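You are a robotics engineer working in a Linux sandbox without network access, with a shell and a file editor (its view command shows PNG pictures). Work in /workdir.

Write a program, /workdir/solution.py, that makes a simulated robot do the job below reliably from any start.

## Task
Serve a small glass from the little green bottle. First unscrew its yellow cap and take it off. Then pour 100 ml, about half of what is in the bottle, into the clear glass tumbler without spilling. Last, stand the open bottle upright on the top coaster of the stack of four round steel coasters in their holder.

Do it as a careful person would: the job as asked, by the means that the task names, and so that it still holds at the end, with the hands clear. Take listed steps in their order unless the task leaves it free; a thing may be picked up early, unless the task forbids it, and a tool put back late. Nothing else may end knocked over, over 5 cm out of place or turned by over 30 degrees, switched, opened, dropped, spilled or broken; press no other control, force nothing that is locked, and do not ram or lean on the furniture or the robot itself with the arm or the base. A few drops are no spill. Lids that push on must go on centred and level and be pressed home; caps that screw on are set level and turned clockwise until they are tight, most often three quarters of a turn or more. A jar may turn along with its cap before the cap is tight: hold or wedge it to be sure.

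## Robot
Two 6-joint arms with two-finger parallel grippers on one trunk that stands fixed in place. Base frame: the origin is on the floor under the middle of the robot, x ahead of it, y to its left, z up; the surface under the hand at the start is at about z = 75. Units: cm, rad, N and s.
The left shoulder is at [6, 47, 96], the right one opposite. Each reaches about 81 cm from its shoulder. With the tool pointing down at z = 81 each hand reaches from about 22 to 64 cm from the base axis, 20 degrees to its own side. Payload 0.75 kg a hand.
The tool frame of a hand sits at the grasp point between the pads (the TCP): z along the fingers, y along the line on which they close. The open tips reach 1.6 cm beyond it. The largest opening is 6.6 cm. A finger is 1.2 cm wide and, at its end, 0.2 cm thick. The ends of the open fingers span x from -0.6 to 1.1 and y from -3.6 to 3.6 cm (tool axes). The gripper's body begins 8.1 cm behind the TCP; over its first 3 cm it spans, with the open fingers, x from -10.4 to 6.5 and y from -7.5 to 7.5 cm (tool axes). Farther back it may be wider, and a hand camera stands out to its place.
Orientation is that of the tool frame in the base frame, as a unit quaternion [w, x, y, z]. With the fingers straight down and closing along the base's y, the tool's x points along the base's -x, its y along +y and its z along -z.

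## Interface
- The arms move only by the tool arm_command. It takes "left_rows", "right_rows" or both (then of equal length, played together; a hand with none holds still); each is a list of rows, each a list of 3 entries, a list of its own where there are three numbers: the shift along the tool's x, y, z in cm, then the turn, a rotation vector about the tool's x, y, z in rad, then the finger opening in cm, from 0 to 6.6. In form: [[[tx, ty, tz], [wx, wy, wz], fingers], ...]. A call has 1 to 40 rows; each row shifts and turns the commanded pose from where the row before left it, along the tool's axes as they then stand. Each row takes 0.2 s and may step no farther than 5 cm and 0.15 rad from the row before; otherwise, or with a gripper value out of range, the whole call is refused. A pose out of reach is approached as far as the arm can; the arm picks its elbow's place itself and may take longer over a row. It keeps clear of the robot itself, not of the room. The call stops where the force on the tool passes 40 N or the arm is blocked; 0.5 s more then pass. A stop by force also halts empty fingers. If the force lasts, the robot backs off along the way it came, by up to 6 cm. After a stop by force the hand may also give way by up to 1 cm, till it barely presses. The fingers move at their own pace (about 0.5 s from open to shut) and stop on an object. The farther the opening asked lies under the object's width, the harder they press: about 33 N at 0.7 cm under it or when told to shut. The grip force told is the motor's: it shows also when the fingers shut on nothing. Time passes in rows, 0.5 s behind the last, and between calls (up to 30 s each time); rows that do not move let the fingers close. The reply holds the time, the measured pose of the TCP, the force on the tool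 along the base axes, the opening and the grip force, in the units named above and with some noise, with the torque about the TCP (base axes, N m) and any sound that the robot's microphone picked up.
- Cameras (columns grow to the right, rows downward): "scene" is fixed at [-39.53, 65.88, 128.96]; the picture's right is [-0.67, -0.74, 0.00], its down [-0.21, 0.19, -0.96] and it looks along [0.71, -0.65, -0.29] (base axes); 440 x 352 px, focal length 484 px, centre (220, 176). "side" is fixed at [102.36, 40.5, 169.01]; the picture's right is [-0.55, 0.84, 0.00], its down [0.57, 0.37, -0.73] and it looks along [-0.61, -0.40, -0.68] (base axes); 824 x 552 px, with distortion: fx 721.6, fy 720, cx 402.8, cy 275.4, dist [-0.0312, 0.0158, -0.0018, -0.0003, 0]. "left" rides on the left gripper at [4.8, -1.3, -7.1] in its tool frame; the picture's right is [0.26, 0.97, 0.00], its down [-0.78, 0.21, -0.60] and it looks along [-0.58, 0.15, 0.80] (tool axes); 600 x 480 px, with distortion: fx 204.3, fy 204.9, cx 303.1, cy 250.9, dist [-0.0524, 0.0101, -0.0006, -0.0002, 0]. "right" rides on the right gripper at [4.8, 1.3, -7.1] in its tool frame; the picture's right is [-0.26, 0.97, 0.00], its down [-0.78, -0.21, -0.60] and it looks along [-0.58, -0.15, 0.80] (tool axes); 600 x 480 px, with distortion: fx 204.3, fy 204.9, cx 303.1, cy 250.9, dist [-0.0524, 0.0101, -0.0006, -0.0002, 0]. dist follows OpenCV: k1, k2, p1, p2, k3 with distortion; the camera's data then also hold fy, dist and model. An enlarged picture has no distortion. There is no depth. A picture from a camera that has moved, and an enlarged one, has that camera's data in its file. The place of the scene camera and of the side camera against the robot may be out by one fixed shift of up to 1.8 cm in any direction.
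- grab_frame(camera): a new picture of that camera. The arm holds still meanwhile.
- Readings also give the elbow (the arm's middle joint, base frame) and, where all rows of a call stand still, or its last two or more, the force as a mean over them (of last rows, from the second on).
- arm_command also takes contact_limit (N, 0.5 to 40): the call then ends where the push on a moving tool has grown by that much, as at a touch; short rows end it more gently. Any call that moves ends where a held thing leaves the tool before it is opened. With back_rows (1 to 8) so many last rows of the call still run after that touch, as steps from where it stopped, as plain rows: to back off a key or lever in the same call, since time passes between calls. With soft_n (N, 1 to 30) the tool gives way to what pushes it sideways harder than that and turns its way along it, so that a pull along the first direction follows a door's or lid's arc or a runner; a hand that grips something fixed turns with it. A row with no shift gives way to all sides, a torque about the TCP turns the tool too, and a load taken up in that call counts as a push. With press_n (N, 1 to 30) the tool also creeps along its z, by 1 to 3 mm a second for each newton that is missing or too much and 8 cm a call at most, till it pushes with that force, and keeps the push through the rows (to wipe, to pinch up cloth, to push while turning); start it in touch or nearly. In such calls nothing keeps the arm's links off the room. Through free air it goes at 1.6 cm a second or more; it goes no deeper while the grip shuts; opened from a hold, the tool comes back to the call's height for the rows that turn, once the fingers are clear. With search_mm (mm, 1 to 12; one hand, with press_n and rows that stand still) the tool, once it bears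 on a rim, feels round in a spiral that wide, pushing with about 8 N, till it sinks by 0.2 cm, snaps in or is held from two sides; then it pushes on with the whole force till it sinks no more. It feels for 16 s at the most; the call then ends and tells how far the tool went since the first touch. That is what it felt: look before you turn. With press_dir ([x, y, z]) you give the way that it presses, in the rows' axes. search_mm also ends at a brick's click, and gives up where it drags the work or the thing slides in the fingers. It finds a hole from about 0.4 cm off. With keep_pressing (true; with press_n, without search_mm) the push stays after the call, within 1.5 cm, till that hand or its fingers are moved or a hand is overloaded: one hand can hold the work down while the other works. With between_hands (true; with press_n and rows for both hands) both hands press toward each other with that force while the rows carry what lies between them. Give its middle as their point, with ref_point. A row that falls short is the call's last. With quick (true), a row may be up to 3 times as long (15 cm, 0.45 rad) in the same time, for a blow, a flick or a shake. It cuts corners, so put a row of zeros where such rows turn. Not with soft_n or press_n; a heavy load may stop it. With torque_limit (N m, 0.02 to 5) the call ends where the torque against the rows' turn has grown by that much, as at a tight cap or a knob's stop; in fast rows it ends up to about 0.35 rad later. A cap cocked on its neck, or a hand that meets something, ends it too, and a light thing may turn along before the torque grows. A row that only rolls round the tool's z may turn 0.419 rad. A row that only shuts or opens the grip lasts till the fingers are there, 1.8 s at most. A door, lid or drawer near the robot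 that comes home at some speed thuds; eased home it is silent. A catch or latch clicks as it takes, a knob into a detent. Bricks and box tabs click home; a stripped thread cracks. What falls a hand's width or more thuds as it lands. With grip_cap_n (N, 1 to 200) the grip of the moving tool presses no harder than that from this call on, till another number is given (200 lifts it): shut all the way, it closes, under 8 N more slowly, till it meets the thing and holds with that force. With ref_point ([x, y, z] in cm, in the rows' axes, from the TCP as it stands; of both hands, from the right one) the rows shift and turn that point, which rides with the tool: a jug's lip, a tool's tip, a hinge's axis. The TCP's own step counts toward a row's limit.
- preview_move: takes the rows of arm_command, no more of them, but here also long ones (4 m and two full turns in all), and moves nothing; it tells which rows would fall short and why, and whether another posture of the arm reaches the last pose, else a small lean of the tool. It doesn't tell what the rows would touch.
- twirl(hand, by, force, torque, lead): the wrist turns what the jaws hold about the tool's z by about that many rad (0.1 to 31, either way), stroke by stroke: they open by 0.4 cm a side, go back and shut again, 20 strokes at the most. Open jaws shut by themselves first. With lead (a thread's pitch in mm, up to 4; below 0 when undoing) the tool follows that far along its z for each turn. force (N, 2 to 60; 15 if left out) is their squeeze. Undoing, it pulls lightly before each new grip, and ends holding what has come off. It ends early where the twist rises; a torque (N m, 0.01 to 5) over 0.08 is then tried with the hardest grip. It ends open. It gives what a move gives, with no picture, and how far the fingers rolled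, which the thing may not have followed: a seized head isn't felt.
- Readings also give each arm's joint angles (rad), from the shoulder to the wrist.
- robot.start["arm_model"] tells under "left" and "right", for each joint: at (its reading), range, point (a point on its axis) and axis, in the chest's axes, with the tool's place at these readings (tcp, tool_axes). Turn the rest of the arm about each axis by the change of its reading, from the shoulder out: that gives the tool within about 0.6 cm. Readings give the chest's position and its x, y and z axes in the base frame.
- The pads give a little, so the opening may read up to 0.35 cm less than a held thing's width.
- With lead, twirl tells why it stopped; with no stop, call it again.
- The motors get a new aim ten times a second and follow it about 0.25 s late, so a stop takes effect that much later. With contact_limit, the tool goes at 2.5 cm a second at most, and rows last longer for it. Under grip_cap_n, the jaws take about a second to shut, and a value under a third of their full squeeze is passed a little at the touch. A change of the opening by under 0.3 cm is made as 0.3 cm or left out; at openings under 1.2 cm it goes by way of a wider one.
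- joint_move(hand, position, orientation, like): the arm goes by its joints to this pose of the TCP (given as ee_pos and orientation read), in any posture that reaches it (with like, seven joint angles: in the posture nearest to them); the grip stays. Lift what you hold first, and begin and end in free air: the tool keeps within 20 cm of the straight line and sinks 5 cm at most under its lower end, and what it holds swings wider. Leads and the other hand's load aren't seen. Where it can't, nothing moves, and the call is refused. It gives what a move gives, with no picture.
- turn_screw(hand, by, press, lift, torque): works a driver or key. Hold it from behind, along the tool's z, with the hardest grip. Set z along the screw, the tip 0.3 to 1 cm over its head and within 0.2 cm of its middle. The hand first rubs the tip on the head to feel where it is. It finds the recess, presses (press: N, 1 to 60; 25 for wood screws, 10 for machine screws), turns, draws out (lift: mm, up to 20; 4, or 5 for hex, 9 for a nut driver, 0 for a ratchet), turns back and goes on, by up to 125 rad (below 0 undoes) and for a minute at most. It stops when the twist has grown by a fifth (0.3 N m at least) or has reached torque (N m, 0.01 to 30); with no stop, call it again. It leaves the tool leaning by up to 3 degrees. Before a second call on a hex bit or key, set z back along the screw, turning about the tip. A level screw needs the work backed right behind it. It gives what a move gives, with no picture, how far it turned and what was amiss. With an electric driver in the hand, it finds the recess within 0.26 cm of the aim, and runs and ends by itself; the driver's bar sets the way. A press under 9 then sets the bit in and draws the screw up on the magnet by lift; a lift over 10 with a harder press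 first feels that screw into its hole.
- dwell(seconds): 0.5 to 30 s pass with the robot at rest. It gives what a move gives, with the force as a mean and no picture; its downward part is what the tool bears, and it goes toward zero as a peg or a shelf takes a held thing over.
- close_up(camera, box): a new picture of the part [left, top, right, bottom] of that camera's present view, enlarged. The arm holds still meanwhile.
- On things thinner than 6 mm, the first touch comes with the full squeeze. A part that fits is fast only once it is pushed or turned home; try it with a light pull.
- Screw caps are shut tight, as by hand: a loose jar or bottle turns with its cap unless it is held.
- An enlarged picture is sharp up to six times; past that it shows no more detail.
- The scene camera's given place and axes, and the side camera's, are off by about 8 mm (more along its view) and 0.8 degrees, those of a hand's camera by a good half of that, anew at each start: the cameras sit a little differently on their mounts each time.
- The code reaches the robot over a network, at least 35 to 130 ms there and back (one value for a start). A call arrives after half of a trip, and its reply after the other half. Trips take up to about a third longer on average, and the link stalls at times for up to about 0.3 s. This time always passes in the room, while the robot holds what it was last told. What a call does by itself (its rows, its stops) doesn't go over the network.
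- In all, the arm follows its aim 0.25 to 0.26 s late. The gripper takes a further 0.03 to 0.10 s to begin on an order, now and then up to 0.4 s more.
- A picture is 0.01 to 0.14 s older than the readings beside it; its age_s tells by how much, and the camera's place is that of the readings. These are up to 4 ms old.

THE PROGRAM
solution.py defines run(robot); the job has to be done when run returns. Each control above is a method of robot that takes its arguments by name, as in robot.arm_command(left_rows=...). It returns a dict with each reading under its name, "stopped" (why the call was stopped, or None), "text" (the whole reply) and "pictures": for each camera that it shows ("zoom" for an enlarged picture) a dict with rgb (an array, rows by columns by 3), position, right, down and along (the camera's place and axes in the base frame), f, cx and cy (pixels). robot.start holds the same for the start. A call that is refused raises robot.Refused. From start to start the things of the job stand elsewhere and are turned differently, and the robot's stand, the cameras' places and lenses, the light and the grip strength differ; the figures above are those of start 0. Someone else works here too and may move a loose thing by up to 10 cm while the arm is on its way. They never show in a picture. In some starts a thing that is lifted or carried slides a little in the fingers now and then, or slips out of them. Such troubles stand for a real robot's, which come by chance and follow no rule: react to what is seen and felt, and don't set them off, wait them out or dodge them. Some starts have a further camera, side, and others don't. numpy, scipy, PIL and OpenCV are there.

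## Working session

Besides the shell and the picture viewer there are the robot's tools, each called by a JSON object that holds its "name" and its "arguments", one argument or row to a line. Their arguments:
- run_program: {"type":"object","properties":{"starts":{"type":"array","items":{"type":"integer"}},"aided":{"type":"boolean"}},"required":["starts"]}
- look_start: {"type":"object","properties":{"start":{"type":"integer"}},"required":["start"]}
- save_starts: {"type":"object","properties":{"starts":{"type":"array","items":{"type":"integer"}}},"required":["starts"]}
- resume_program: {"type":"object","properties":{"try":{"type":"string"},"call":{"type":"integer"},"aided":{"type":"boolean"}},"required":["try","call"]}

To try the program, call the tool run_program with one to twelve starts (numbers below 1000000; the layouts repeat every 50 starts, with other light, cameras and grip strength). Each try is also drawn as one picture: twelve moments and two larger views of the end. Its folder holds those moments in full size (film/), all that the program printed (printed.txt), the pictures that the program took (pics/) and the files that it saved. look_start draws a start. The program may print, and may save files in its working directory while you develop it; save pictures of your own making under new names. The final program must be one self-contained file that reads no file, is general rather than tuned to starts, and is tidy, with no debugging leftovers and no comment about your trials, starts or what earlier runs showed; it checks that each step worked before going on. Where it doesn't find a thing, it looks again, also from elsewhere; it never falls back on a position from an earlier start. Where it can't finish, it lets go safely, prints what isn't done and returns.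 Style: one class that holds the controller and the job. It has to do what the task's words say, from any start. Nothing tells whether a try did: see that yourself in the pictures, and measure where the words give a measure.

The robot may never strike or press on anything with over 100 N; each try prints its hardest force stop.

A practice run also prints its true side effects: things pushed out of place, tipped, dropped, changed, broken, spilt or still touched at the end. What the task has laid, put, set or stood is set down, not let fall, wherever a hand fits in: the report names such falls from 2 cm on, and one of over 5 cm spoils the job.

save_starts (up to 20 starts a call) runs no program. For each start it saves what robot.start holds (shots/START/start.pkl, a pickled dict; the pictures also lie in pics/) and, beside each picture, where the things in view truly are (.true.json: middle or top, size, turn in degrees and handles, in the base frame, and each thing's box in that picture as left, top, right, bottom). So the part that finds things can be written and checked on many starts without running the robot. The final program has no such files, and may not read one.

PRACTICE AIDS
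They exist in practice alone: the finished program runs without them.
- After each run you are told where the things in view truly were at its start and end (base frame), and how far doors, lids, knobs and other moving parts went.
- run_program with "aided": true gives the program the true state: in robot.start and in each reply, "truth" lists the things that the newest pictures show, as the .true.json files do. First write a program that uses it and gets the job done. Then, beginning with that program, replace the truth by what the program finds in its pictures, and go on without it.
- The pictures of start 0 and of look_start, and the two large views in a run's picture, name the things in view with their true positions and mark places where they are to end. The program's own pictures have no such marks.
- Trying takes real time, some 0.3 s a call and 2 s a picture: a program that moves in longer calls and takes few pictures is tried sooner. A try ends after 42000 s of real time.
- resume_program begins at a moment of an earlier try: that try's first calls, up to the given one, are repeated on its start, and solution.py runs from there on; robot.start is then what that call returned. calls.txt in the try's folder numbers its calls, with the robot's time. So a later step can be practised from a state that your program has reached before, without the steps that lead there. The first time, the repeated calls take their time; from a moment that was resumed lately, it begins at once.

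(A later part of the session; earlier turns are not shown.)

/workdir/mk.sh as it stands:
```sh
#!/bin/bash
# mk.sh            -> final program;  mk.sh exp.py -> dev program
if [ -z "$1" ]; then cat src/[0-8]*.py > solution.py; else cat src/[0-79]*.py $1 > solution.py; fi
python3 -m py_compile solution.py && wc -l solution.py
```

```bash
cd /workdir && sed -n 270,520p src/30_job.py; cat src/80_run.py src/90_dev.py; cat exp_wet.py exp_moved.py exp_damp.py
```

```text
        excess = self.span(hand, position) - LIFT_REACH
        if self.lifted and excess > 0:
            inward = along(self.bearing(hand, position))
            self.go(hand, *(self.sparing(position - back * inward, heading(axes[:, 2]))
                            for back in np.linspace(0, excess, 4)[1:]), pace=1.5)
        self.lifted = True
        for stretch in self.route(at_height(place, self.floor + self.grip_height + lift), yaw):
            if abs(stretch[0][0][2] - self.position(hand)[2]) > 0.8:
                self.settle(hand, *stretch[0], within=0.7, pace=2)
                self.study_grip()
            if len(stretch) > 1:
                self.go(hand, *stretch[1:], pace=1.7)
                self.study_grip()

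    def stand_at(self, spot):
        """Stands the bottle on the table and keeps hold of it."""
        self.carry(spot, LIFTS.table, self.side_grip(self.holder, spot, 4)[1])
        self.set_down()

    def set_down(self):
        self.lower(self.holder, 4.5, 1.2)
        self.places["bottle"], self.lifted = at_height(self.position(self.holder), TABLE_Z), False

    def let_go(self, hand):
        """Opens a hand, draws it up clear of what it held and takes it back to its lookout."""
        if hand == self.holder:
            self.held_axis = None
        self.fingers(hand, OPEN)
        position, axes = self.pose(hand)
        if position[2] < TABLE_Z + 24:
            self.shift(hand, 11 * unit(UP - 0.7 * axes[:, 2]))
        self.look_out(hand)

    # ---- The cap

    def grip_cap(self):
        """Lines the helper up with the bottle's axis from above and shuts it on the cap."""
        hand = self.helper
        self.arms[hand].opening = 5.6
        position, axes = self.radial(hand, self.places["bottle"] + (CAP_HEIGHT + 7) * UP, deg(86), CAP_ROLL)
        self.go(hand, (position, axes), pace=4)
        axis = np.zeros(3)
        for height in (3.2, 0.0):
            fit = self.expect(hand, "bottle")
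            axis = unit(axis + 1.5 * fit.axis)
            axes = turn_onto(axes[:, 2], -axis) @ axes
            position = fit.foot + (CAP_HEIGHT - 1) * fit.axis + (1 + height) * axis
            self.settle(hand, position, axes)
        if not self.reachable(hand, position, axes):
            raise RuntimeError("the cap is out of reach")
        self.fingers(hand, CAP_GRIP, 4)
        if not self.has_cap():
            raise RuntimeError("the fingers have missed the cap")

    def has_cap(self):
        return 3.6 < self.width(self.helper) < 4.4

    def unscrew(self):
        """Turns the cap as far as the wrist goes; tells whether it then lifts off without the bottle."""
        hand = self.helper
        position, axes = self.pose(hand)
        self.go(hand, (position - 0.3 * axes[:, 2], axes @ rot(-2 * CAP_ROLL * UP)), pace=4)
        gap = self.position(hand)[2] - self.position(self.holder)[2]
        self.shift(hand, 3 * UP)
        if self.has_cap() and self.position(hand)[2] - self.position(self.holder)[2] > gap + 1.5:
            return True
        self.shift(hand, -2 * UP)
        self.fingers(hand, 5.2)
        self.shift(hand, 6 * UP)
        return False

    def uncap(self):
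        self.pick_up(self.hands_for("tumbler", POUR_REACH))
        if self.lifted or self.span(self.helper, self.places["bottle"]) > TOP_DOWN_REACH + 1:
            self.stand_at(max(self.free_spots(TOP_DOWN_REACH)[:8], key=lambda spot: self.side_grip(self.holder, spot, 4)[0]))
        self.regrip(STEADYING)
        for _ in range(4):
            self.grip_cap()
            if self.unscrew():
                self.shapes["bottle"] = UNCAPPED
                position, axes = self.pose(self.helper)
                inward = along(self.bearing(self.helper, position))
                return self.go(self.helper, (position + 2 * UP - inward, axes), (position + 4 * UP - 8 * inward, axes))
        raise RuntimeError("the cap does not come off")

    def take_aside(self, spot):
        """Carries the bottle to a free place from which it leaves the helper room at a spot."""
        def merit(place, lift, yaw):
            position, axes = gripping(place + lift * UP, CARRYING, yaw)
            room = min(distance(position + HAND @ axes.T, spot).min() - 9, self.clearance([(position, axes)]), 2.3)
            return room - 0.1 * (distance(place, spot) + lift)

        goals = [(place, lift, self.bearing(self.holder, place))
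                 for place in self.free_spots(np.inf) for lift in (LIFTS.table, LIFTS.coasters)]
        self.carry(*max(goals, key=lambda goal: merit(*goal)))
        self.places["bottle"] = at_height(self.position(self.holder), TABLE_Z)

    def put_cap_down(self):
        """Lays the cap on the table; a held bottle is first taken out of the way."""
        hand, holding = self.helper, self.held_axis is not None
        spot = self.free_spots(TOP_DOWN_REACH)[0] if holding else self.free_spots(TOP_DOWN_REACH + 4, self.places)[0]
        if holding:
            self.take_aside(spot)
        rolls = [self.radial(hand, spot + 2 * UP, np.pi / 2, roll) for roll in np.linspace(-2.4, 2.4, 13)]
        axes = max(rolls, key=lambda pose: self.clearance([pose], self.places))[1]
        self.go(hand, (spot + 22 * UP, axes), (spot + 12 * UP, axes), (spot + 3.5 * UP, axes), pace=3)
        self.lower(hand, 4, 0.6)
        self.places["cap"] = spot
        self.fingers(hand, 5.6)
        self.go(hand, (spot + 8 * UP, axes), (spot + 22 * UP, axes))

    # ---- Pouring and setting down

    def gauge(self, glass):
        """Reads the tumbler's content; the mean of a few pictures evens out the waves."""
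        pics = [self.close_up(self.helper, glass.foot + 4 * glass.axis, 7) for _ in range(3 if self.served > 5 else 1)]
        self.served = np.mean([juice_volume(pic, glass) for pic in pics])
        return self.served

    def roll_to(self, tilt):
        """Tips the bottle by the holder's last joint alone, which shakes the juice least."""
        aim = self.joints(self.holder)
        aim[-1] = inverse(self.arms[self.holder], *self.pouring(tilt))[-1]
        self.follow(self.holder, np.linspace(self.joints(self.holder), aim, 3)[1:])
        self.check_hold()

    def stream(self, glass, tilt):
        """Tips on in steps that shrink as the level nears the mark; gives the last tilt."""
        before = self.served
        while self.gauge(glass) < SERVING_ML:
            expected, before = self.served + (self.served - before) / 2, self.served
            tilt += deg(np.clip((SERVING_ML + 3 - expected) / 24, 0.2, 2.4))
            if tilt > MOST_TILT:
                raise RuntimeError("the level in the tumbler does not rise")
            self.roll_to(tilt)
            self.study_grip()
        return tilt

    def pour(self):
        """Tips the bottle over the tumbler by the level that the helper sees."""
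        self.hold_with(self.hands_for("tumbler", POUR_REACH))
        hand, glass = self.holder, self.watch("tumbler")
        start, axes = self.pouring(0)
        self.carry(start, LIFTS.coasters, heading(axes[:, 2]))
        try:
            for tilt, height in ((deg(15), 4.5), (deg(33), 4.5), (DRY_TILT, 3.7)):
                self.settle(hand, *self.pouring(tilt, height), within=0.5)
                self.study_grip()
                glass = self.refit(glass)
                self.compare("tumbler", glass)
            self.settle(hand, *self.pouring(tilt), within=0.4)
            while self.served < SERVING_ML - SHORTFALL_ML:
                self.roll_to(tilt)
                tilt = self.stream(glass, tilt)
                self.roll_to(tilt - deg(10))
                self.call("dwell", seconds=1.5)
                self.gauge(glass)
        finally:
            if self.held_axis is not None:
                self.go(hand, self.pouring(deg(25)), self.pouring(0), pace=2)

    def stand_on_coasters(self):
        """Sets the bottle on the top coaster, lets go and draws the hand away."""
        self.hold_with(self.hands_for("coasters", 0))
        hand, stack_height = self.holder, COASTERS.profile[-1][0]
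        top = (stack_height + CARRYING.height) * UP
        yaw = self.bearing(hand, self.places["coasters"]) + SIDE[hand] * deg(15)
        self.carry(self.places["coasters"], LIFTS.coasters, yaw)
        stack = self.watch("coasters")
        for height in (2.0, 1.4, 0.8):
            axis = self.pose(hand)[1].T @ self.compare("coasters", stack)
            self.held_axis = unit(self.held_axis + 2 * axis)
            self.settle(hand, *self.holding(self.places["coasters"] + top + height * UP, yaw))
        self.lower(hand, 3, 1.2)
        axis = self.compare("coasters", stack)
        if np.linalg.norm(self.position(hand) - top - self.places["coasters"]) > 1 or angle(axis, UP) > deg(6):
            raise RuntimeError("the bottle does not stand square on the coaster")
        self.placed = True
        self.let_go(hand)
        foot = stack.foot + stack_height * stack.axis
        fits = find_shape([self.close_up(self.helper, foot + 7 * stack.axis, 12)], self.shapes["bottle"], foot, stack.axis)
        self.placed = any(np.linalg.norm(fit.foot - foot) < 2 for fit in fits)

    # ---- The whole job

    def work(self):
        """Takes those steps that are still to do."""
        if self.placed:
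            return
        self.survey()
        if self.shapes["bottle"] is CAPPED:
            self.uncap()
        if self.has_cap():
            if self.held_axis is None:
                self.take_bottle(self.holder)
            self.put_cap_down()
        if self.served < SERVING_ML - SHORTFALL_ML:
            self.pour()
        self.stand_on_coasters()

    def recover(self):
        """After a mishap: stands a held bottle on the table and clears the empty hands away."""
        if self.shapes["bottle"] is CAPPED or not self.has_cap():
            self.let_go(self.helper)
        if self.held_axis is None:
            self.let_go(self.holder)
        elif self.lifted and self.position(self.holder)[2] - self.grip_height < self.floor + 1:
            self.set_down()
        elif self.lifted:
            self.stand_at(max(self.free_spots(np.inf)[:60], key=lambda spot: (
                self.side_grip(self.holder, spot, 4)[0] - 0.15 * distance(spot, self.position(self.holder)))))

    def run(self):
        for hand in SIDE:
            self.picture(hand)
        steps = [self.work]
        for attempt in range(ATTEMPTS + 1):
            try:
                for step in steps:
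                    step()
                break
            except (RuntimeError, self.robot.Refused) as mishap:
                print("Mishap:", mishap)
            steps = [self.recover, self.work] if attempt < ATTEMPTS - 1 else [self.give_up]
        self.report()

    def give_up(self):
        try:
            if self.shapes["bottle"] is UNCAPPED and self.has_cap():
                self.put_cap_down()
        finally:
            self.recover()
            self.let_go(self.holder)

    def report(self):
        print(f"About {self.served:.0f} ml are in the tumbler.")
        for step, done in (("unscrewing the cap", self.shapes["bottle"] is UNCAPPED),
                           ("pouring 100 ml", self.served >= SERVING_ML - SHORTFALL_ML),
                           ("standing the bottle on the coasters", self.placed)):
            print("Done:" if done else "Not done:", step)


def run(robot):
    Job(robot).run()

import pickle, time, traceback
np.set_printoptions(suppress=True, linewidth=250, precision=2)
class Dev(Job):
    """dev only"""
    def __init__(self, robot):
        self.log = []; self.truth = {}; self.wall = time.time(); self.tag = ''; self.out = open('notes.txt', 'w')
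        self.note(robot.start)
        super().__init__(robot)
    def note(self, r):
        for t in r.get('truth', []):
            if t['name'] != 'steel coaster': self.truth[t['name']] = t
    def true(self, name):
        t = self.truth.get({'bottle': 'smoothie bottle', 'coasters': 'coaster holder'}.get(name, name))
        return np.r_[t['centre'][:2], t['foot_top_z'][0]] if t else np.full(3, np.nan)
    def call(self, name, **k):
        r = super().call(name, **k); self.note(r)
        if r.get('stopped') or 'short' in r['text']: self.say('STOP', name, r['stopped'], [l for l in r['text'].split('\n') if not l.startswith(('left_','right_','chest','truth'))][:4], r.get('left_force'), r.get('right_force'))
        if 'sound' in r: self.say('SOUND', r['sound'])
        return r
    def picture(self, hand, box=None):
        pic = super().picture(hand, box)
        self.log.append(dict(pic=dict(pic, rgb=cv2.imencode('.png', pic['rgb'])[1]), hand=hand, box=box, tag=self.tag, t=self.reading['t'], truth=dict(self.truth),
                             pose={h: self.pose(h) for h in self.arms}, q={h: self.joints(h) for h in self.arms}, places=dict(self.places), held=self.held_axis))
        return pic
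    def say(self, *a):
        print(f"[{self.reading['t']:.1f} w{time.time()-self.wall:.0f} p{len(self.log)}]", *a, file=self.out, flush=True)
    def bottle(self):
        t = self.truth.get('smoothie bottle'); return f"B{t['centre']} tilt {t['tilt']}" if t else ''
    def save(self): pickle.dump(self.log, open('log.pkl', 'wb'))
    def survey(self):
        self.tag = 'survey'; super().survey()
        self.say('survey', *[f"{n} {(self.places[n]-self.true(n))[:2]}" for n in self.places if n != 'cap'])
    def standing(self, hand, name, pics, near=None, up=UP):
        fits = super().standing(hand, name, pics, near, up); self.log[-1].setdefault('fits', []).extend((name, f) for f in fits[:1])
        self.say(' see', hand[0], name, *[f"q{f.quality:.2f} e{f.place-self.true(name)} a{np.degrees(angle(f.axis,UP)):.1f}" for f in fits[:1]], *[f'{f.quality:.2f}' for f in fits[1:]])
        return fits
    def sight(self, hand, name):
        self.tag = name; return super().sight(hand, name)
    def compare(self, name, thing):
        self.tag = 'cmp'; before = self.places[name], self.pose(self.holder)[1] @ self.held_axis; a = super().compare(name, thing)
        self.log[-1]['fits'] = [(name, thing), ('bottle', LAST[0])]
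        p, R = self.pose(self.holder); t = self.truth.get('smoothie bottle')
        self.say(' cmp', name, f'q{LAST[0].quality:.2f}', 'dplace', self.places[name] - before[0], f'daxis {np.degrees(angle(before[1], a)):.1f} tilt {np.degrees(angle(a, UP)):.1f}', 'mid', p - 0.2 * a - self.places[name],
                 'true', (t['centre'] - self.true(name), t['tilt']) if t else '')
        return a
    def study_grip(self):
        self.tag = 'grip'; a = self.seen_axis
        try: super().study_grip()
        finally: self.say(f' grip h{self.grip_height:.2f}', self.seen_axis, 'NOFIT' if a is self.seen_axis else '', self.width(self.holder))
    def gauge(self, glass):
        self.tag = 'gauge'; n = len(self.log); super().gauge(glass)
        for e in self.log[n:]: e['fits'] = [('tumbler', glass)]
        self.say(f' gauge {self.served:.1f} tilt {np.degrees(angle(self.pose(self.holder)[1] @ self.held_axis, UP)):.1f}', self.position(self.holder), self.bottle())
        return self.served
    def recover(self, *a, **k):
        self.say('RECOVER', MISHAP[0]); super().recover(*a, **k)
    def work(self):
        try: super().work()
        except Exception as e: MISHAP[0] = str(e); self.say(traceback.format_exc(limit=-3)); raise
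    def refit(self, fit):
        name = 'tumbler'; self.tag = 'refit'; f = super().refit(fit); self.log[-1]['fits'] = [(name, f)]; self.say(' refit', name, f'q{f.quality:.2f}', f.foot - fit.foot, f'{np.degrees(angle(f.axis, fit.axis)):.1f}'); return f
    def fingers(self, hand, opening, rows=3):
        before = self.position(hand); super().fingers(hand, opening, rows)
        self.say(' fingers', hand, opening, self.width(hand), 'at', self.position(hand), 'moved', self.position(hand) - before, self.bottle(), 'lid', self.truth.get('lid', {}).get('centre'))
    def lower(self, hand, depth, give):
        before = self.position(hand); super().lower(hand, depth, give); self.say(' lower', hand, before, self.position(hand), self.reading[hand + '_force'])
    def follow(self, hand, way):
        r = super().follow(hand, way); F = np.linalg.norm(self.reading[hand + '_force'])
        if F > 30: self.say(' force', hand, round(F), self.position(hand), self.joints(hand))
        return r
for _n in 'take_bottle regrip stand_at uncap grip_cap unscrew put_cap_down pour stand_on_coasters let_go watch carry'.split():
    def _wrap(n):
        def f(self, *a, **k):
            r = getattr(Job, n)(self, *a, **k); self.say(n.upper(), r if isinstance(r, bool) else '', self.holder[0].upper(), self.position(self.holder), self.joints(self.holder)[1:], 'helper', self.position(self.helper), self.bottle()); return r
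        return f
    setattr(Dev, _n, _wrap(_n))
MISHAP = ['']; LAST = [None]; _find = find_shape
def find_shape(*a, **k):
    r = _find(*a, **k); LAST[0] = r[0] if r else LAST[0]; return r
def run(robot):
    c = Dev(robot)
    try: c.run()
    except Exception: c.say(traceback.format_exc()); print('CRASH')
    finally: c.save()
class Wrong(Dev):
    """dev: the controller's own belief about a place is put off, to exercise looking again"""
    once = set()
    def off(self, name, by):
        if name not in self.once:
            self.once.add(name); self.places[name] = self.places[name] + by; self.say('BELIEF OFF', name, by)
    def uncap(self):
        self.off('bottle', np.array([-5.0, -7.0, 0]) * np.sign(self.places['bottle'][1] + 3)); super().uncap()
    def pour(self):
        self.off('tumbler', np.array([-4.0, 8.0, 0]) * [1, -np.sign(self.places['tumbler'][1] + 3), 1]); super().pour()
    def stand_on_coasters(self):
        self.off('coasters', np.array([-7.0, -4.0, 0])); super().stand_on_coasters()
    def stream(self, glass, tilt):
        self.streamed = True; return tilt + deg(20)
    def gauge(self, glass):
        super().gauge(glass); self.served = 100.0 * hasattr(self, 'streamed')
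def run(robot):
    c = Wrong(robot)
    try: c.run()
    except Exception: c.say(traceback.format_exc()); print('CRASH')
    finally: c.save()
class Damp(Dev):
    def stream(self, glass, tilt):
        self.streamed = True; return tilt + deg(20)
    def gauge(self, glass):
        super().gauge(glass); self.served = 100.0 * hasattr(self, 'streamed')
def run(robot):
    c = Damp(robot)
    try: c.run()
    except Exception: c.say(traceback.format_exc()); print('CRASH')
    finally: c.save()
```

```bash
cd /workdir && ./mk.sh exp_moved.py && cp -r src src_ctx9 && cat rep.py
```

```text
1200 solution.py
import sys,glob,re
for d in sorted(glob.glob(f'runs/{int(sys.argv[1]):03d}_start*')):
    T=open(d+'/notes.txt').read().split('\n'); print('==',d[5:])
    g=[re.search(r'gauge (\S+) tilt (\S+)',l).groups() for l in T if ' gauge ' in l]
    print('  ',' '.join(f'{float(a):.0f}@{float(b):.1f}' for a,b in g if float(a)>0))
    hs=[float(re.search(r'grip h(\S+)',l)[1]) for l in T if ' grip h' in l]; print('   hmax',max(hs,default=0),'nofit',sum('NOFIT' in l for l in T),'minq',{k:min([float(re.search(r' q(\d\.\d+)',l)[1]) for l in T if k in l and re.search(r' q\d\.',l)],default=0) for k in('refit','cmp tum','cmp coa',' bottle q')})
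    for l in T:
        if re.search('STOP|RECOVER|SOUND|UNSCREW False|CRASH| force ',l): print('  ',l[:170])
```

{"name": "run_program", "arguments": {
  "starts": [78,128,129,57],
  "aided": true
}}

```text
start 78: the program ran to its end; ended at 260 s after 199 calls; force stops 0; side effects: none; picture: runs/028_start78/film.png
truly, at the start (base frame, cm): smoothie bottle middle [42.2, -9.2, 82.4], turned -125.0 degrees; tumbler middle [56.6, -4.8, 79.6], turned 54.0 degrees; steel coaster middle [46.0, 14.0, 77.7], turned -90.0 degrees; lid middle [42.2, -9.2, 89.4], turned -125.0 degrees; paper tissue middle [27.3, 37.5, 87.3], its own corners [[26.3, 39.9, 81.0], [28.1, 34.9, 81.0], [28.5, 34.6, 93.5], [26.4, 40.6, 93.5]], 5% lying open; steel coaster middle [46.0, 14.0, 77.0], turned -90.0 degrees; steel coaster middle [46.0, 14.0, 76.3], turned -90.0 degrees; steel coaster middle [46.0, 14.0, 75.6], turned -90.0 degrees; coaster holder middle [46.0, 14.0, 76.8], turned -90.0 degrees; tissue box middle [27.2, 37.5, 81.4], turned -70.0 degrees
truly, at the end (base frame, cm): smoothie bottle middle [46.4, 13.9, 85.5], turned -76.0 degrees; tumbler middle [56.6, -4.8, 79.6], turned 54.0 degrees; steel coaster middle [46.1, 14.0, 77.7], turned -91.0 degrees; lid middle [37.0, 6.5, 75.7], turned 82.0 degrees; paper tissue middle [27.3, 37.5, 87.3], its own corners [[26.3, 39.9, 81.0], [28.1, 34.9, 81.0], [28.5, 34.6, 93.5], [26.4, 40.6, 93.5]], 5% lying open; steel coaster middle [46.1, 14.0, 77.0], turned -91.0 degrees; steel coaster middle [46.0, 14.0, 76.3], turned -90.0 degrees; steel coaster middle [46.0, 14.0, 75.6], turned -90.0 degrees; coaster holder middle [46.0, 14.0, 76.8], turned -90.0 degrees; marble paperweight middle [63.5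, 10.3, 78.6], turned -80.0 degrees; tissue box middle [27.2, 37.5, 81.4], turned -70.0 degrees; near keyboard accent key middle [75.9, -2.8, 77.1], slid to -0.0 (shut 0.0, open 0.4); near keyboard escape key middle [75.9, -0.3, 77.2], slid to -0.0 (shut 0.0, open 0.4); near keyboard tab key middle [76.4, -4.7, 77.0], slid to -0.0 (shut 0.0, open 0.4); near keyboard caps key middle [76.7, -6.6, 77.0], slid to -0.0 (shut 0.0, open 0.4); near keyboard ctrl key middle [76.3, -10.4, 76.9], slid to -0.0 (shut 0.0, open 0.4)
truly, parts that move: desk lamp arm turns from 0 (shut) to 60 (open) degrees: -0 at the start, -0 to -0 on the way, -0 at the end; wooden lamp tag turns from -8 (shut) to 68 (open) degrees: -0 at the start, -0 to -0 on the way, -0 at the end; near keyboard ctrl key slides from 0 (shut) to 4 (open) mm: -0 at the start, -0 to -0 on the way, -0 at the end; near keyboard accent key slides from 0 (shut) to 4 (open) mm: -0 at the start, -0 to -0 on the way, -0 at the end; near keyboard caps key slides from 0 (shut) to 4 (open) mm: -0 at the start, -0 to -0 on the way, -0 at the end; near keyboard tab key slides from 0 (shut) to 4 (open) mm: -0 at the start, -0 to -0 on the way, -0 at the end; near keyboard shift key slides from 0 (shut) to 4 (open) mm: -0 at the start, -0 to -0 on the way, -0 at the end; near keyboard escape key slides from 0 (shut) to 4 (open) mm: -0 at the start, -0 to -0 on the way, -0 at the end
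About 100 ml are in the tumbler.
Done: unscrewing the cap
Done: pouring 100 ml
Done: standing the bottle on the coasters

start 128: the program ran to its end; ended at 304 s after 239 calls; force stops 0; side effects: none; picture: runs/028_start128/film.png
truly, at the start (base frame, cm): smoothie bottle middle [42.2, -9.2, 82.4], turned -125.0 degrees; tumbler middle [56.6, -4.8, 79.6], turned 54.0 degrees; steel coaster middle [46.0, 14.0, 77.7], turned -90.0 degrees; lid middle [42.2, -9.2, 89.4], turned -125.0 degrees; steel coaster middle [46.0, 14.0, 77.0], turned -90.0 degrees; steel coaster middle [46.0, 14.0, 76.3], turned -90.0 degrees; steel coaster middle [46.0, 14.0, 75.6], turned -90.0 degrees; paper tissue middle [27.3, 37.5, 87.3], its own corners [[26.3, 39.9, 81.0], [28.1, 34.9, 81.0], [28.5, 34.6, 93.5], [26.4, 40.6, 93.5]], 5% lying open; coaster holder middle [46.0, 14.0, 76.8], turned -90.0 degrees; tissue box middle [27.2, 37.5, 81.4], turned -70.0 degrees; marble paperweight middle [63.5, 10.3, 78.6], turned -80.0 degrees
truly, at the end (base frame, cm): smoothie bottle middle [46.2, 14.0, 85.5], turned -61.0 degrees; tumbler middle [56.6, -4.8, 79.6], turned 54.0 degrees; steel coaster middle [46.1, 13.9, 77.7], turned -90.0 degrees; lid middle [36.6, 5.4, 75.7], turned 86.0 degrees; paper tissue middle [27.3, 37.5, 87.3], its own corners [[26.3, 39.9, 81.0], [28.1, 34.9, 81.0], [28.5, 34.6, 93.5], [26.4, 40.6, 93.5]], 5% lying open; steel coaster middle [46.1, 14.0, 77.0], turned -90.0 degrees; steel coaster middle [46.0, 14.0, 76.3], turned -90.0 degrees; steel coaster middle [46.0, 14.0, 75.6], turned -90.0 degrees; coaster holder middle [46.0, 14.0, 76.8], turned -90.0 degrees; tissue box middle [27.2, 37.5, 81.4], turned -70.0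 degrees; marble paperweight middle [63.5, 10.3, 78.6], turned -80.0 degrees; potted ivy middle [37.0, 58.2, 84.1], turned -90.0 degrees
truly, parts that move: desk lamp arm turns from 0 (shut) to 60 (open) degrees: -0 at the start, -0 to -0 on the way, -0 at the end; wooden lamp tag turns from -8 (shut) to 68 (open) degrees: -0 at the start, -0 to -0 on the way, -0 at the end; near keyboard ctrl key slides from 0 (shut) to 4 (open) mm: -0 at the start, -0 to -0 on the way, -0 at the end; near keyboard accent key slides from 0 (shut) to 4 (open) mm: -0 at the start, -0 to -0 on the way, -0 at the end; near keyboard caps key slides from 0 (shut) to 4 (open) mm: -0 at the start, -0 to -0 on the way, -0 at the end; near keyboard tab key slides from 0 (shut) to 4 (open) mm: -0 at the start, -0 to -0 on the way, -0 at the end; near keyboard shift key slides from 0 (shut) to 4 (open) mm: -0 at the start, -0 to -0 on the way, -0 at the end; near keyboard escape key slides from 0 (shut) to 4 (open) mm: -0 at the start, -0 to -0 on the way, -0 at the end
Mishap: the left arm is blocked
About 100 ml are in the tumbler.
Done: unscrewing the cap
Done: pouring 100 ml
Done: standing the bottle on the coasters

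start 129: the program ran to its end; ended at 207 s after 161 calls; force stops 0; side effects: none; picture: runs/028_start129/film.png
truly, at the start (base frame, cm): smoothie bottle middle [37.5, -3.1, 82.4], turned -110.0 degrees; tumbler middle [51.7, -1.0, 79.6], turned -119.0 degrees; steel coaster middle [46.0, 19.0, 77.7], turned -90.0 degrees; lid middle [37.5, -3.1, 89.4], turned -110.0 degrees; steel coaster middle [46.0, 19.0, 77.0], turned -90.0 degrees; steel coaster middle [46.0, 19.0, 76.3], turned -90.0 degrees; steel coaster middle [46.0, 19.0, 75.6], turned -90.0 degrees; coaster holder middle [46.0, 19.0, 76.8], turned -90.0 degrees; paper tissue middle [27.3, 42.5, 87.3], its own corners [[26.3, 44.9, 81.0], [28.1, 39.9, 81.0], [28.4, 39.6, 93.5], [26.4, 45.6, 93.5]], 5% lying open; tissue box middle [27.2, 42.5, 81.4], turned -70.0 degrees; marble paperweight middle [63.5, 15.7, 78.6], turned -80.0 degrees
truly, at the end (base frame, cm): smoothie bottle middle [46.7, 19.3, 85.5], turned -79.0 degrees; tumbler middle [51.7, -1.0, 79.6], turned -119.0 degrees; steel coaster middle [46.1, 19.0, 77.7], turned -90.0 degrees; lid middle [35.0, -4.3, 75.7], turned -36.0 degrees; steel coaster middle [46.1, 19.0, 77.0], turned -90.0 degrees; steel coaster middle [46.0, 19.0, 76.3], turned -90.0 degrees; steel coaster middle [46.0, 19.0, 75.6], turned -90.0 degrees; coaster holder middle [46.0, 19.0, 76.8], turned -90.0 degrees; paper tissue middle [27.3, 42.5, 87.3], its own corners [[26.3, 44.9, 81.0], [28.1, 39.9, 81.0], [28.4, 39.6, 93.5], [26.4, 45.6, 93.5]], 5% lying open; marble paperweight middle [63.5, 15.7, 78.6], turned -80.0 degrees; tissue box middle [27.2, 42.5, 81.4], turned -70.0 degrees; near keyboard escape key middle [75.9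, 5.1, 77.2], slid to -0.0 (shut 0.0, open 0.4); near keyboard accent key middle [75.9, 2.6, 77.1], slid to -0.0 (shut 0.0, open 0.4)
truly, parts that move: near keyboard escape key slides from 0 (shut) to 4 (open) mm: -0 at the start, -0 to -0 on the way, -0 at the end; near keyboard accent key slides from 0 (shut) to 4 (open) mm: -0 at the start, -0 to -0 on the way, -0 at the end; near keyboard tab key slides from 0 (shut) to 4 (open) mm: -0 at the start, -0 to -0 on the way, -0 at the end; near keyboard caps key slides from 0 (shut) to 4 (open) mm: -0 at the start, -0 to -0 on the way, -0 at the end; near keyboard ctrl key slides from 0 (shut) to 4 (open) mm: -0 at the start, -0 to -0 on the way, -0 at the end; near keyboard shift key slides from 0 (shut) to 4 (open) mm: -0 at the start, -0 to -0 on the way, -0 at the end; near keyboard one key slides from 0 (shut) to 4 (open) mm: -0 at the start, -0 to -0 on the way, -0 at the end; steel waste bin lid turns from 0 (shut) to 95 (open) degrees: -0 at the start, -0 to -0 on the way, -0 at the end
About 100 ml are in the tumbler.
Done: unscrewing the cap
Done: pouring 100 ml
Done: standing the bottle on the coasters

start 57: the program ran to its end; ended at 212 s after 149 calls; force stops 0; side effects: none; picture: runs/028_start57/film.png
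truly, at the start (base frame, cm): smoothie bottle middle [34.1, -9.3, 82.4], turned 49.0 degrees; tumbler middle [48.6, -2.0, 79.6], turned -132.0 degrees; steel coaster middle [46.0, 14.0, 77.7], turned -90.0 degrees; lid middle [34.1, -9.3, 89.4], turned 49.0 degrees; paper tissue middle [27.3, 37.5, 87.3], its own corners [[26.3, 39.9, 81.0], [28.1, 34.9, 81.0], [28.5, 34.6, 93.5], [26.4, 40.6, 93.5]], 5% lying open; steel coaster middle [46.0, 14.0, 77.0], turned -90.0 degrees; steel coaster middle [46.0, 14.0, 76.3], turned -90.0 degrees; steel coaster middle [46.0, 14.0, 75.6], turned -90.0 degrees; coaster holder middle [46.0, 14.0, 76.8], turned -90.0 degrees; tissue box middle [27.2, 37.5, 81.4], turned -70.0 degrees
truly, at the end (base frame, cm): smoothie bottle middle [46.1, 13.8, 85.5], turned 83.0 degrees; tumbler middle [48.6, -2.0, 79.6], turned -132.0 degrees; steel coaster middle [45.9, 14.0, 77.7], turned -90.0 degrees; lid middle [35.4, -5.1, 75.7], turned -9.0 degrees; paper tissue middle [27.3, 37.5, 87.3], its own corners [[26.3, 39.9, 81.0], [28.1, 34.9, 81.0], [28.5, 34.6, 93.5], [26.4, 40.6, 93.5]], 5% lying open; steel coaster middle [45.9, 14.0, 77.0], turned -90.0 degrees; steel coaster middle [46.0, 14.0, 76.3], turned -90.0 degrees; steel coaster middle [46.0, 14.0, 75.6], turned -90.0 degrees; coaster holder middle [46.0, 14.0, 76.8], turned -90.0 degrees; marble paperweight middle [63.5, 9.0, 78.6], turned -80.0 degrees; tissue box middle [27.2, 37.5, 81.4], turned -70.0 degrees; near keyboard accent key middle [75.9, -4.1, 77.1], slid to -0.0 (shut 0.0, open 0.4); near keyboard escape key middle [75.9, -1.6, 77.2], slid to -0.0 (shut 0.0, open 0.4); near keyboard tab key middle [76.4, -6.0, 77.0], slid to -0.0 (shut 0.0, open 0.4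); near keyboard caps key middle [76.7, -7.9, 77.0], slid to -0.0 (shut 0.0, open 0.4); near keyboard ctrl key middle [76.3, -11.7, 76.9], slid to -0.0 (shut 0.0, open 0.4)
truly, parts that move: near keyboard accent key slides from 0 (shut) to 4 (open) mm: -0 at the start, -0 to -0 on the way, -0 at the end; near keyboard escape key slides from 0 (shut) to 4 (open) mm: -0 at the start, -0 to -0 on the way, -0 at the end; near keyboard tab key slides from 0 (shut) to 4 (open) mm: -0 at the start, -0 to -0 on the way, -0 at the end; near keyboard ctrl key slides from 0 (shut) to 4 (open) mm: -0 at the start, -0 to -0 on the way, -0 at the end; near keyboard caps key slides from 0 (shut) to 4 (open) mm: -0 at the start, -0 to -0 on the way, -0 at the end; near keyboard shift key slides from 0 (shut) to 4 (open) mm: -0 at the start, -0 to -0 on the way, -0 at the end; near keyboard one key slides from 0 (shut) to 4 (open) mm: -0 at the start, -0 to -0 on the way, -0 at the end; steel waste bin lid turns from 0 (shut) to 95 (open) degrees: -0 at the start, -0 to -0 on the way, -0 at the end
About 100 ml are in the tumbler.
Done: unscrewing the cap
Done: pouring 100 ml
Done: standing the bottle on the coasters
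```

```bash
cd /workdir && python3 rep.py 28; grep -n -B12 -A12 "RECOVER" runs/028_start128/notes.txt | cut -c1-260
```

```text
== 028_start128
   
   hmax 5.43 nofit 0 minq {'refit': 0.46, 'cmp tum': 0.6, 'cmp coa': 0.55, ' bottle q': 0.54}
   [209.7 w433 p68] STOP arm_command None ['t: 209.7', "left hand out of reach, approached as far as the arm can: row 5 (row 5: the arm would meet the robot's body; short by
   [210.4 w434 p68] STOP arm_command None ['t: 210.4', "left hand out of reach, approached as far as the arm can: row 1 (row 1: the arm would meet the robot's body; short by
   [211.2 w436 p68] STOP arm_command None ['t: 211.2', "left hand out of reach, approached as far as the arm can: row 1 (row 1: the arm would meet the robot's body; short by
   [212.0 w437 p68] STOP arm_command None ['t: 212.0', "left hand out of reach, approached as far as the arm can: row 1 (row 1: the arm would meet the robot's body; short by
   [212.7 w439 p68] STOP arm_command None ['t: 212.7', "left hand out of reach, approached as far as the arm can: row 1 (row 1: the arm would meet the robot's body; short by
   [212.7 w439 p68] RECOVER the left arm is blocked
== 028_start129
   
   hmax 5.52 nofit 0 minq {'refit': 0.39, 'cmp tum': 0.56, 'cmp coa': 0.61, ' bottle q': 0.54}
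   [122.1 w251 p38]  force right 36 [34.95 -4.15 76.76] [0.98 1.02 1.09 0.   1.04 1.6 ]
== 028_start57
   
   hmax 5.4 nofit 0 minq {'refit': 0.37, 'cmp tum': 0.55, 'cmp coa': 0.64, ' bottle q': 0.64}
== 028_start78
   
   hmax 5.59 nofit 0 minq {'refit': 0.53, 'cmp tum': 0.57, 'cmp coa': 0.55, ' bottle q': 0.47}
94-[212.7 w439 p68] STOP arm_command None ['t: 212.7', "left hand out of reach, approached as far as the arm can: row 1 (row 1: the arm would meet the robot's body; short by 1.2 cm and 0.035 rad)", "left joints allow a turn about the tool's z of: [0.0, -2.269]
95-[212.7 w439 p68] Traceback (most recent call last):
96-  File "solution.py", line 821, in close_in
97-    self.settle(hand, position, turn_onto(UP, fit.axis) @ axes)
98-    ~~~~~~~~~~~^^^^^^^^^^^^^^^^^^^^^^^^^^^^^^^^^^^^^^^^^^^^^^^^
99-  File "solution.py", line 530, in settle
100-    self.go(hand, (position, axes), pace=pace)
101-    ~~~~~~~^^^^^^^^^^^^^^^^^^^^^^^^^^^^^^^^^^^
102-  File "solution.py", line 526, in go
103-    raise RuntimeError(f"the {hand} arm is blocked")
104-RuntimeError: the left arm is blocked
105-
106:[212.7 w439 p68] RECOVER the left arm is blocked
107-[213.9 w441 p68]  fingers right 6.6 6.55 at [ 27.96 -19.26 108.5 ] moved [0.   0.   0.02] B[33.2, -0.9, 82.4] tilt 0 lid [36.6, 5.4, 75.7]
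108-[214.7 w442 p68] LET_GO  L [27.34  1.95 82.56] [ 0.75  2.03  0.03 -0.8   0.11] helper [ 28.   -18.9  108.35] B[33.2, -0.9, 82.4] tilt 0
109-[215.8 w444 p68]  fingers left 6.6 6.58 at [27.34  1.93 82.57] moved [ 0.   -0.02  0.01] B[33.2, -0.9, 82.4] tilt 0 lid [36.6, 5.4, 75.7]
110-[221.6 w454 p68] LET_GO  L [ 27.73  19.19 107.8 ] [-0.21  1.86  0.24  0.87 -0.41] helper [ 28.   -18.9  108.11] B[33.2, -0.9, 82.4] tilt 0
111-[222.5 w463 p73]  see l tumbler q0.49 e[-2.81 -3.89  0.34] a10.6 0.44
112-[222.5 w465 p73]  see l coasters q0.77 e[-1.15 -2.37 -0.8 ] a11.2 0.75
113-[222.5 w468 p73]  see l bottle q0.63 e[-2.05 -1.03  0.24] a10.3 0.55
114-[232.1 w491 p78]  see r tumbler q0.48 e[-0.86  1.04 -0.09] a1.3 0.47 0.47
115-[232.1 w493 p78]  see r coasters q0.52 e[-1.33  1.24  1.13] a2.4 0.50 0.49
116-[232.1 w496 p78]  see r bottle q0.60 e[-0.91 -0.55 -0.18] a1.0 0.60
117-[244.4 w523 p83]  see l tumbler q0.55 e[-3.58 -1.28 -1.23] a9.1 0.48 0.47
118-[244.4 w523 p83] survey coasters [-1.24 -0.57] bottle [-1.48 -0.79] tumbler [-3.19 -2.58]
```

```bash
cd /workdir && sed -n 50,160p runs/028_start128/notes.txt | cut -c1-330
```

```text
[117.4 w241 p43]  grip h5.23 [-0.91 -0.   -0.42]  5.15
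[117.4 w241 p43] CARRY  R [30.58 -5.15 82.43] [ 0.74  2.08  0.01 -0.85 -0.06] helper [31.19 11.75 96.89] B[29.5, -4.7, 84.7] tilt 1
[131.2 w268 p43]  lower left [36.53  5.23 78.77] [36.58  5.21 76.38] [6.4, -10.0, 12.3]
[132.6 w271 p43]  fingers left 5.6 5.52 at [36.27  4.68 76.49] moved [-0.31 -0.53  0.11] B[29.5, -4.9, 85.0] tilt 2 lid [36.6, 5.4, 75.7]
[135.4 w275 p43] PUT_CAP_DOWN  R [30.6  -5.29 82.81] [ 0.73  2.09  0.   -0.85 -0.05] helper [36.79  5.92 95.7 ] B[29.5, -4.9, 85.0] tilt 2
[135.4 w275 p43] BELIEF OFF tumbler [-4. -8.  0.]
[140.9 w286 p44]  see l tumbler q0.56 e[-2.76 -1.55 -2.16] a9.4
[140.9 w287 p45]  see l tumbler q0.57 e[-2.76 -1.54 -2.15] a9.4
[143.5 w292 p46]  see l tumbler q0.55 e[-3.61 -1.52 -1.92] a9.4
[143.5 w294 p47]  see l tumbler q0.55 e[-3.6  -1.57 -1.94] a9.4
[143.5 w294 p47] WATCH  R [30.63 -5.28 82.96] [ 0.72  2.09  0.   -0.85 -0.05] helper [50.76 12.93 96.08] B[29.6, -4.8, 85.2] tilt 2
[145.1 w298 p48]  grip h5.32 [-0.91 -0.   -0.42]  5.15
[149.2 w307 p49]  grip h5.27 [-0.91 -0.   -0.41]  5.15
[151.9 w313 p50]  grip h5.24 [-0.91 -0.   -0.41]  5.15
[151.9 w313 p50] CARRY  R [43.62  1.63 86.03] [ 0.86  1.53 -0.56 -0.47  0.34] helper [50.67 13.   95.62] B[42.6, 2.2, 88.2] tilt 0
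[154.4 w319 p51]  grip h5.23 [-0.91 -0.01 -0.42]  5.15
[154.4 w321 p52]  refit tumbler q0.55 [-0.15 -0.03  0.01] 0.1
[154.4 w322 p53]  cmp tumbler q0.69 dplace [5.01 1.93 0.08] daxis 1.4 tilt 15.0 mid [-12.71   7.25  13.24] true (array([-13. ,   5.7,  15.7]), 15)
[158.8 w331 p54]  grip h5.26 [-0.91 -0.   -0.42]  5.15
[158.8 w332 p55]  refit tumbler q0.51 [-0.02 -0.15 -0.1 ] 1.2
[158.8 w334 p56]  cmp tumbler q0.62 dplace [-0.1   0.27  0.21] daxis 3.0 tilt 31.6 mid [-6.3   7.9  13.26] true (array([-6.2,  6.2, 15.4]), 32)
[161.4 w338 p57]  grip h5.24 [-0.91  0.   -0.42]  5.15
[161.4 w340 p58]  refit tumbler q0.46 [0.01 0.11 0.07] 1.0
[161.4 w341 p59]  cmp tumbler q0.60 dplace [-0.09  0.23  0.16] daxis 2.9 tilt 44.0 mid [-5.89  7.48 12.78] true (array([-5.7,  5.6, 14.7]), 45)
[167.7 w350 p60]  gauge 0.0 tilt 53.5 [50.54  1.52 87.89] B[50.6, 0.8, 89.0] tilt 53
[171.8 w358 p60] POUR  R [48.77  4.08 88.22] [ 1.    1.33 -0.49 -0.62  0.29] helper [50.67 13.03 95.36] B[47.4, 4.3, 90.2] tilt 13
[171.8 w358 p60] BELIEF OFF coasters [-7. -4.  0.]
[180.5 w374 p61]  grip h5.30 [-0.91 -0.   -0.41]  5.15
[184.8 w384 p62]  grip h5.26 [-0.91 -0.01 -0.41]  5.15
[184.8 w384 p62] CARRY  R [34.13 -1.65 81.79] [ 0.82  1.88  0.   -0.72 -0.07] helper [ 27.97  19.1  108.99] B[33.1, -1.1, 84.0] tilt 0
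[192.0 w396 p62]  lower right [34.13 -1.65 81.79] [34.31 -1.43 80.18] [-5.2, -6.8, 2.2]
[192.0 w396 p62] STAND_AT  R [34.31 -1.43 80.18] [ 0.88  1.86 -0.01 -0.77 -0.06] helper [ 27.92  19.13 109.  ] B[33.3, -0.9, 82.4] tilt 0
[193.2 w399 p62]  fingers right 6.6 6.55 at [34.31 -1.44 80.14] moved [ 0.   -0.01 -0.04] B[33.2, -0.9, 82.4] tilt 0 lid [36.6, 5.4, 75.7]
[198.9 w408 p62] LET_GO  R [ 27.87 -19.24 107.97] [-0.26  1.92 -0.09  0.75  0.12] helper [ 27.9   19.15 109.06] B[33.2, -0.9, 82.4] tilt 0
[200.9 w413 p63]  see l bottle q0.68 e[-2.73 -1.49 -0.36] a10.0
[200.9 w415 p64]  see l bottle q0.68 e[-2.72 -1.51 -0.32] a10.0
[200.9 w416 p65]  see l tumbler q0.36 e[-3.78 -5.18  0.28] a9.9
[200.9 w417 p66]  see l tumbler q0.42 e[-3.22 -5.76 -0.77] a10.0
[207.3 w428 p67]  see l bottle q0.61 e[-4.27 -2.38 -0.72] a8.1 0.44
[207.3 w430 p68]  see l bottle q0.62 e[-4.25 -2.39 -0.71] a8.1
[209.7 w433 p68] STOP arm_command None ['t: 209.7', "left hand out of reach, approached as far as the arm can: row 5 (row 5: the arm would meet the robot's body; short by 0.6 cm and 0.017 rad)", "left joints allow a turn about the tool's z of: [0.0, -2.269]"] [-2.2, 9.3, 10.1] [2.8, 5.3, -4.3]
[210.4 w434 p68] STOP arm_command None ['t: 210.4', "left hand out of reach, approached as far as the arm can: row 1 (row 1: the arm would meet the robot's body; short by 1.3 cm and 0.035 rad)", "left joints allow a turn about the tool's z of: [0.0, -2.269]"] [-2.8, 9.7, 9.2] [3.2, 3.7, -4.4]
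[211.2 w436 p68] STOP arm_command None ['t: 211.2', "left hand out of reach, approached as far as the arm can: row 1 (row 1: the arm would meet the robot's body; short by 1.3 cm and 0.035 rad)", "left joints allow a turn about the tool's z of: [0.0, -2.269]"] [-2.0, 8.3, 7.7] [2.2, 5.2, -3.1]
[212.0 w437 p68] STOP arm_command None ['t: 212.0', "left hand out of reach, approached as far as the arm can: row 1 (row 1: the arm would meet the robot's body; short by 1.3 cm and 0.035 rad)", "left joints allow a turn about the tool's z of: [0.0, -2.269]"] [-1.7, 8.3, 7.6] [2.3, 4.7, -2.5]
[212.7 w439 p68] STOP arm_command None ['t: 212.7', "left hand out of reach, approached as far as the arm can: row 1 (row 1: the arm would meet the robot's body; short by 1.2 cm and 0.035 rad)", "left joints allow a turn about the tool's z of: [0.0, -2.269]"] [-1.4, 8.2, 7.9] [3.1, 4.6, -2.2]
[212.7 w439 p68] Traceback (most recent call last):
  File "solution.py", line 821, in close_in
    self.settle(hand, position, turn_onto(UP, fit.axis) @ axes)
    ~~~~~~~~~~~^^^^^^^^^^^^^^^^^^^^^^^^^^^^^^^^^^^^^^^^^^^^^^^^
  File "solution.py", line 530, in settle
    self.go(hand, (position, axes), pace=pace)
    ~~~~~~~^^^^^^^^^^^^^^^^^^^^^^^^^^^^^^^^^^^
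  File "solution.py", line 526, in go
    raise RuntimeError(f"the {hand} arm is blocked")
RuntimeError: the left arm is blocked

[212.7 w439 p68] RECOVER the left arm is blocked
[213.9 w441 p68]  fingers right 6.6 6.55 at [ 27.96 -19.26 108.5 ] moved [0.   0.   0.02] B[33.2, -0.9, 82.4] tilt 0 lid [36.6, 5.4, 75.7]
[214.7 w442 p68] LET_GO  L [27.34  1.95 82.56] [ 0.75  2.03  0.03 -0.8   0.11] helper [ 28.   -18.9  108.35] B[33.2, -0.9, 82.4] tilt 0
[215.8 w444 p68]  fingers left 6.6 6.58 at [27.34  1.93 82.57] moved [ 0.   -0.02  0.01] B[33.2, -0.9, 82.4] tilt 0 lid [36.6, 5.4, 75.7]
[221.6 w454 p68] LET_GO  L [ 27.73  19.19 107.8 ] [-0.21  1.86  0.24  0.87 -0.41] helper [ 28.   -18.9  108.11] B[33.2, -0.9, 82.4] tilt 0
[222.5 w463 p73]  see l tumbler q0.49 e[-2.81 -3.89  0.34] a10.6 0.44
[222.5 w465 p73]  see l coasters q0.77 e[-1.15 -2.37 -0.8 ] a11.2 0.75
[222.5 w468 p73]  see l bottle q0.63 e[-2.05 -1.03  0.24] a10.3 0.55
[232.1 w491 p78]  see r tumbler q0.48 e[-0.86  1.04 -0.09] a1.3 0.47 0.47
[232.1 w493 p78]  see r coasters q0.52 e[-1.33  1.24  1.13] a2.4 0.50 0.49
[232.1 w496 p78]  see r bottle q0.60 e[-0.91 -0.55 -0.18] a1.0 0.60
[244.4 w523 p83]  see l tumbler q0.55 e[-3.58 -1.28 -1.23] a9.1 0.48 0.47
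[244.4 w523 p83] survey coasters [-1.24 -0.57] bottle [-1.48 -0.79] tumbler [-3.19 -2.58]
[250.7 w535 p84]  see l bottle q0.66 e[-2.77 -1.79 -0.39] a10.2
[250.7 w537 p85]  see l bottle q0.67 e[-2.73 -1.82 -0.37] a10.2
[250.7 w538 p86]  see l tumbler q0.33 e[-3.29 -5.84  0.77] a9.6
[250.7 w539 p87]  see l tumbler q0.32 e[-3.42 -5.63  0.3 ] a9.4
[258.2 w552 p88]  see l bottle q0.60 e[-4.2  -1.93 -0.95] a8.2 0.38
[258.2 w554 p89]  see l bottle q0.62 e[-4.18 -1.94 -0.92] a8.2 0.51
[260.9 w559 p90]  see l bottle q0.63 e[-3.74 -2.31 -0.84] a7.9
[260.9 w560 p91]  see l bottle q0.63 e[-3.74 -2.32 -0.79] a7.7 0.41
[262.9 w564 p92]  see l bottle q0.58 e[-3.26 -2.27 -0.74] a7.9
[262.9 w566 p93]  see l bottle q0.58 e[-3.27 -2.25 -0.73] a7.8 0.40
[266.5 w576 p93]  fingers left 4.0 5.04 at [30.07 -3.52 79.44] moved [ 0.16 -0.09 -0.01] B[32.8, -1.1, 82.4] tilt 1 lid [36.6, 5.4, 75.7]
[266.5 w576 p93] TAKE_BOTTLE  L [30.07 -3.52 79.44] [ 0.92  1.74  0.4  -0.68 -0.05] helper [ 27.95 -18.97 107.82] B[32.8, -1.1, 82.4] tilt 1
[268.5 w581 p94]  grip h5.17 [-0.91 -0.02 -0.42]  5.04
[271.8 w589 p95]  grip h5.20 [-0.91 -0.02 -0.42]  5.04
[274.3 w594 p96]  grip h5.24 [-0.91 -0.02 -0.42]  5.04
[276.9 w600 p97]  grip h5.17 [-0.91 -0.03 -0.42]  5.04
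[278.6 w604 p98]  grip h5.22 [-0.91 -0.02 -0.42]  5.04
[281.7 w610 p99]  grip h5.29 [-0.91 -0.02 -0.41]  5.04
[281.7 w610 p99] CARRY  L [44.76 13.34 85.43] [ 0.68  1.94 -0.6  -0.67  0.47] helper [ 27.96 -18.97 107.78] B[45.7, 16.7, 87.6] tilt 2
[285.6 w617 p100]  see r coasters q0.52 e[ 0.16 -0.36  0.12] a2.1
[285.6 w619 p101]  see r coasters q0.51 e[ 0.09 -0.28  0.21] a2.0
[285.6 w619 p101] WATCH  L [44.76 13.39 85.49] [ 0.67  1.94 -0.6  -0.67  0.47] helper [36.01 -1.71 98.3 ] B[45.7, 16.8, 87.7] tilt 2
[285.6 w620 p102]  cmp coasters q0.61 dplace [-0.01 -3.   -0.29] daxis 1.1 tilt 1.3 mid [-0.69  2.86 10.58] true (array([-0.3,  2.8, 12.7]), 2)
[288.6 w625 p103]  cmp coasters q0.60 dplace [-0.2  -0.05  0.08] daxis 0.2 tilt 0.4 mid [ 0.17 -0.14 10.37] true (array([ 0.3, -0.2, 12.5]), 2)
[290.4 w628 p104]  cmp coasters q0.55 dplace [ 0.04  0.01 -0.06] daxis 2.0 tilt 2.1 mid [-0.08  0.08  9.64] true (array([ 0.2,  0. , 11.7]), 2)
[295.5 w638 p104]  lower left [45.17 10.54 84.18] [45.29 10.34 83.27] [-1.6, 2.6, 0.5]
[295.5 w639 p105]  cmp coasters q0.58 dplace [-0.04 -0.01 -0.07] daxis 1.1 tilt 1.0 mid [ 0.04 -0.14  8.4 ] true (array([ 0.2, -0.2, 10.4]), 1)
[297.2 w641 p105]  fingers left 6.6 6.6 at [45.29 10.28 83.29] moved [ 0.   -0.06  0.02] B[46.2, 14.0, 85.5] tilt 0 lid [36.6, 5.4, 75.7]
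[303.6 w649 p105] LET_GO  L [ 27.8   19.16 108.03] [-0.22  1.86  0.24  0.87 -0.4 ] helper [36.01 -1.87 97.67] B[46.2, 14.0, 85.5] tilt 0
[303.6 w650 p106] STAND_ON_COASTERS  L [ 27.8   19.16 108.03] [-0.22  1.86  0.24  0.87 -0.4 ] helper [36.01 -1.87 97.67] B[46.2, 14.0, 85.5] tilt 0
```

```bash
cd /workdir
./mk.sh exp_wet.py
```

```text
1184 solution.py
```

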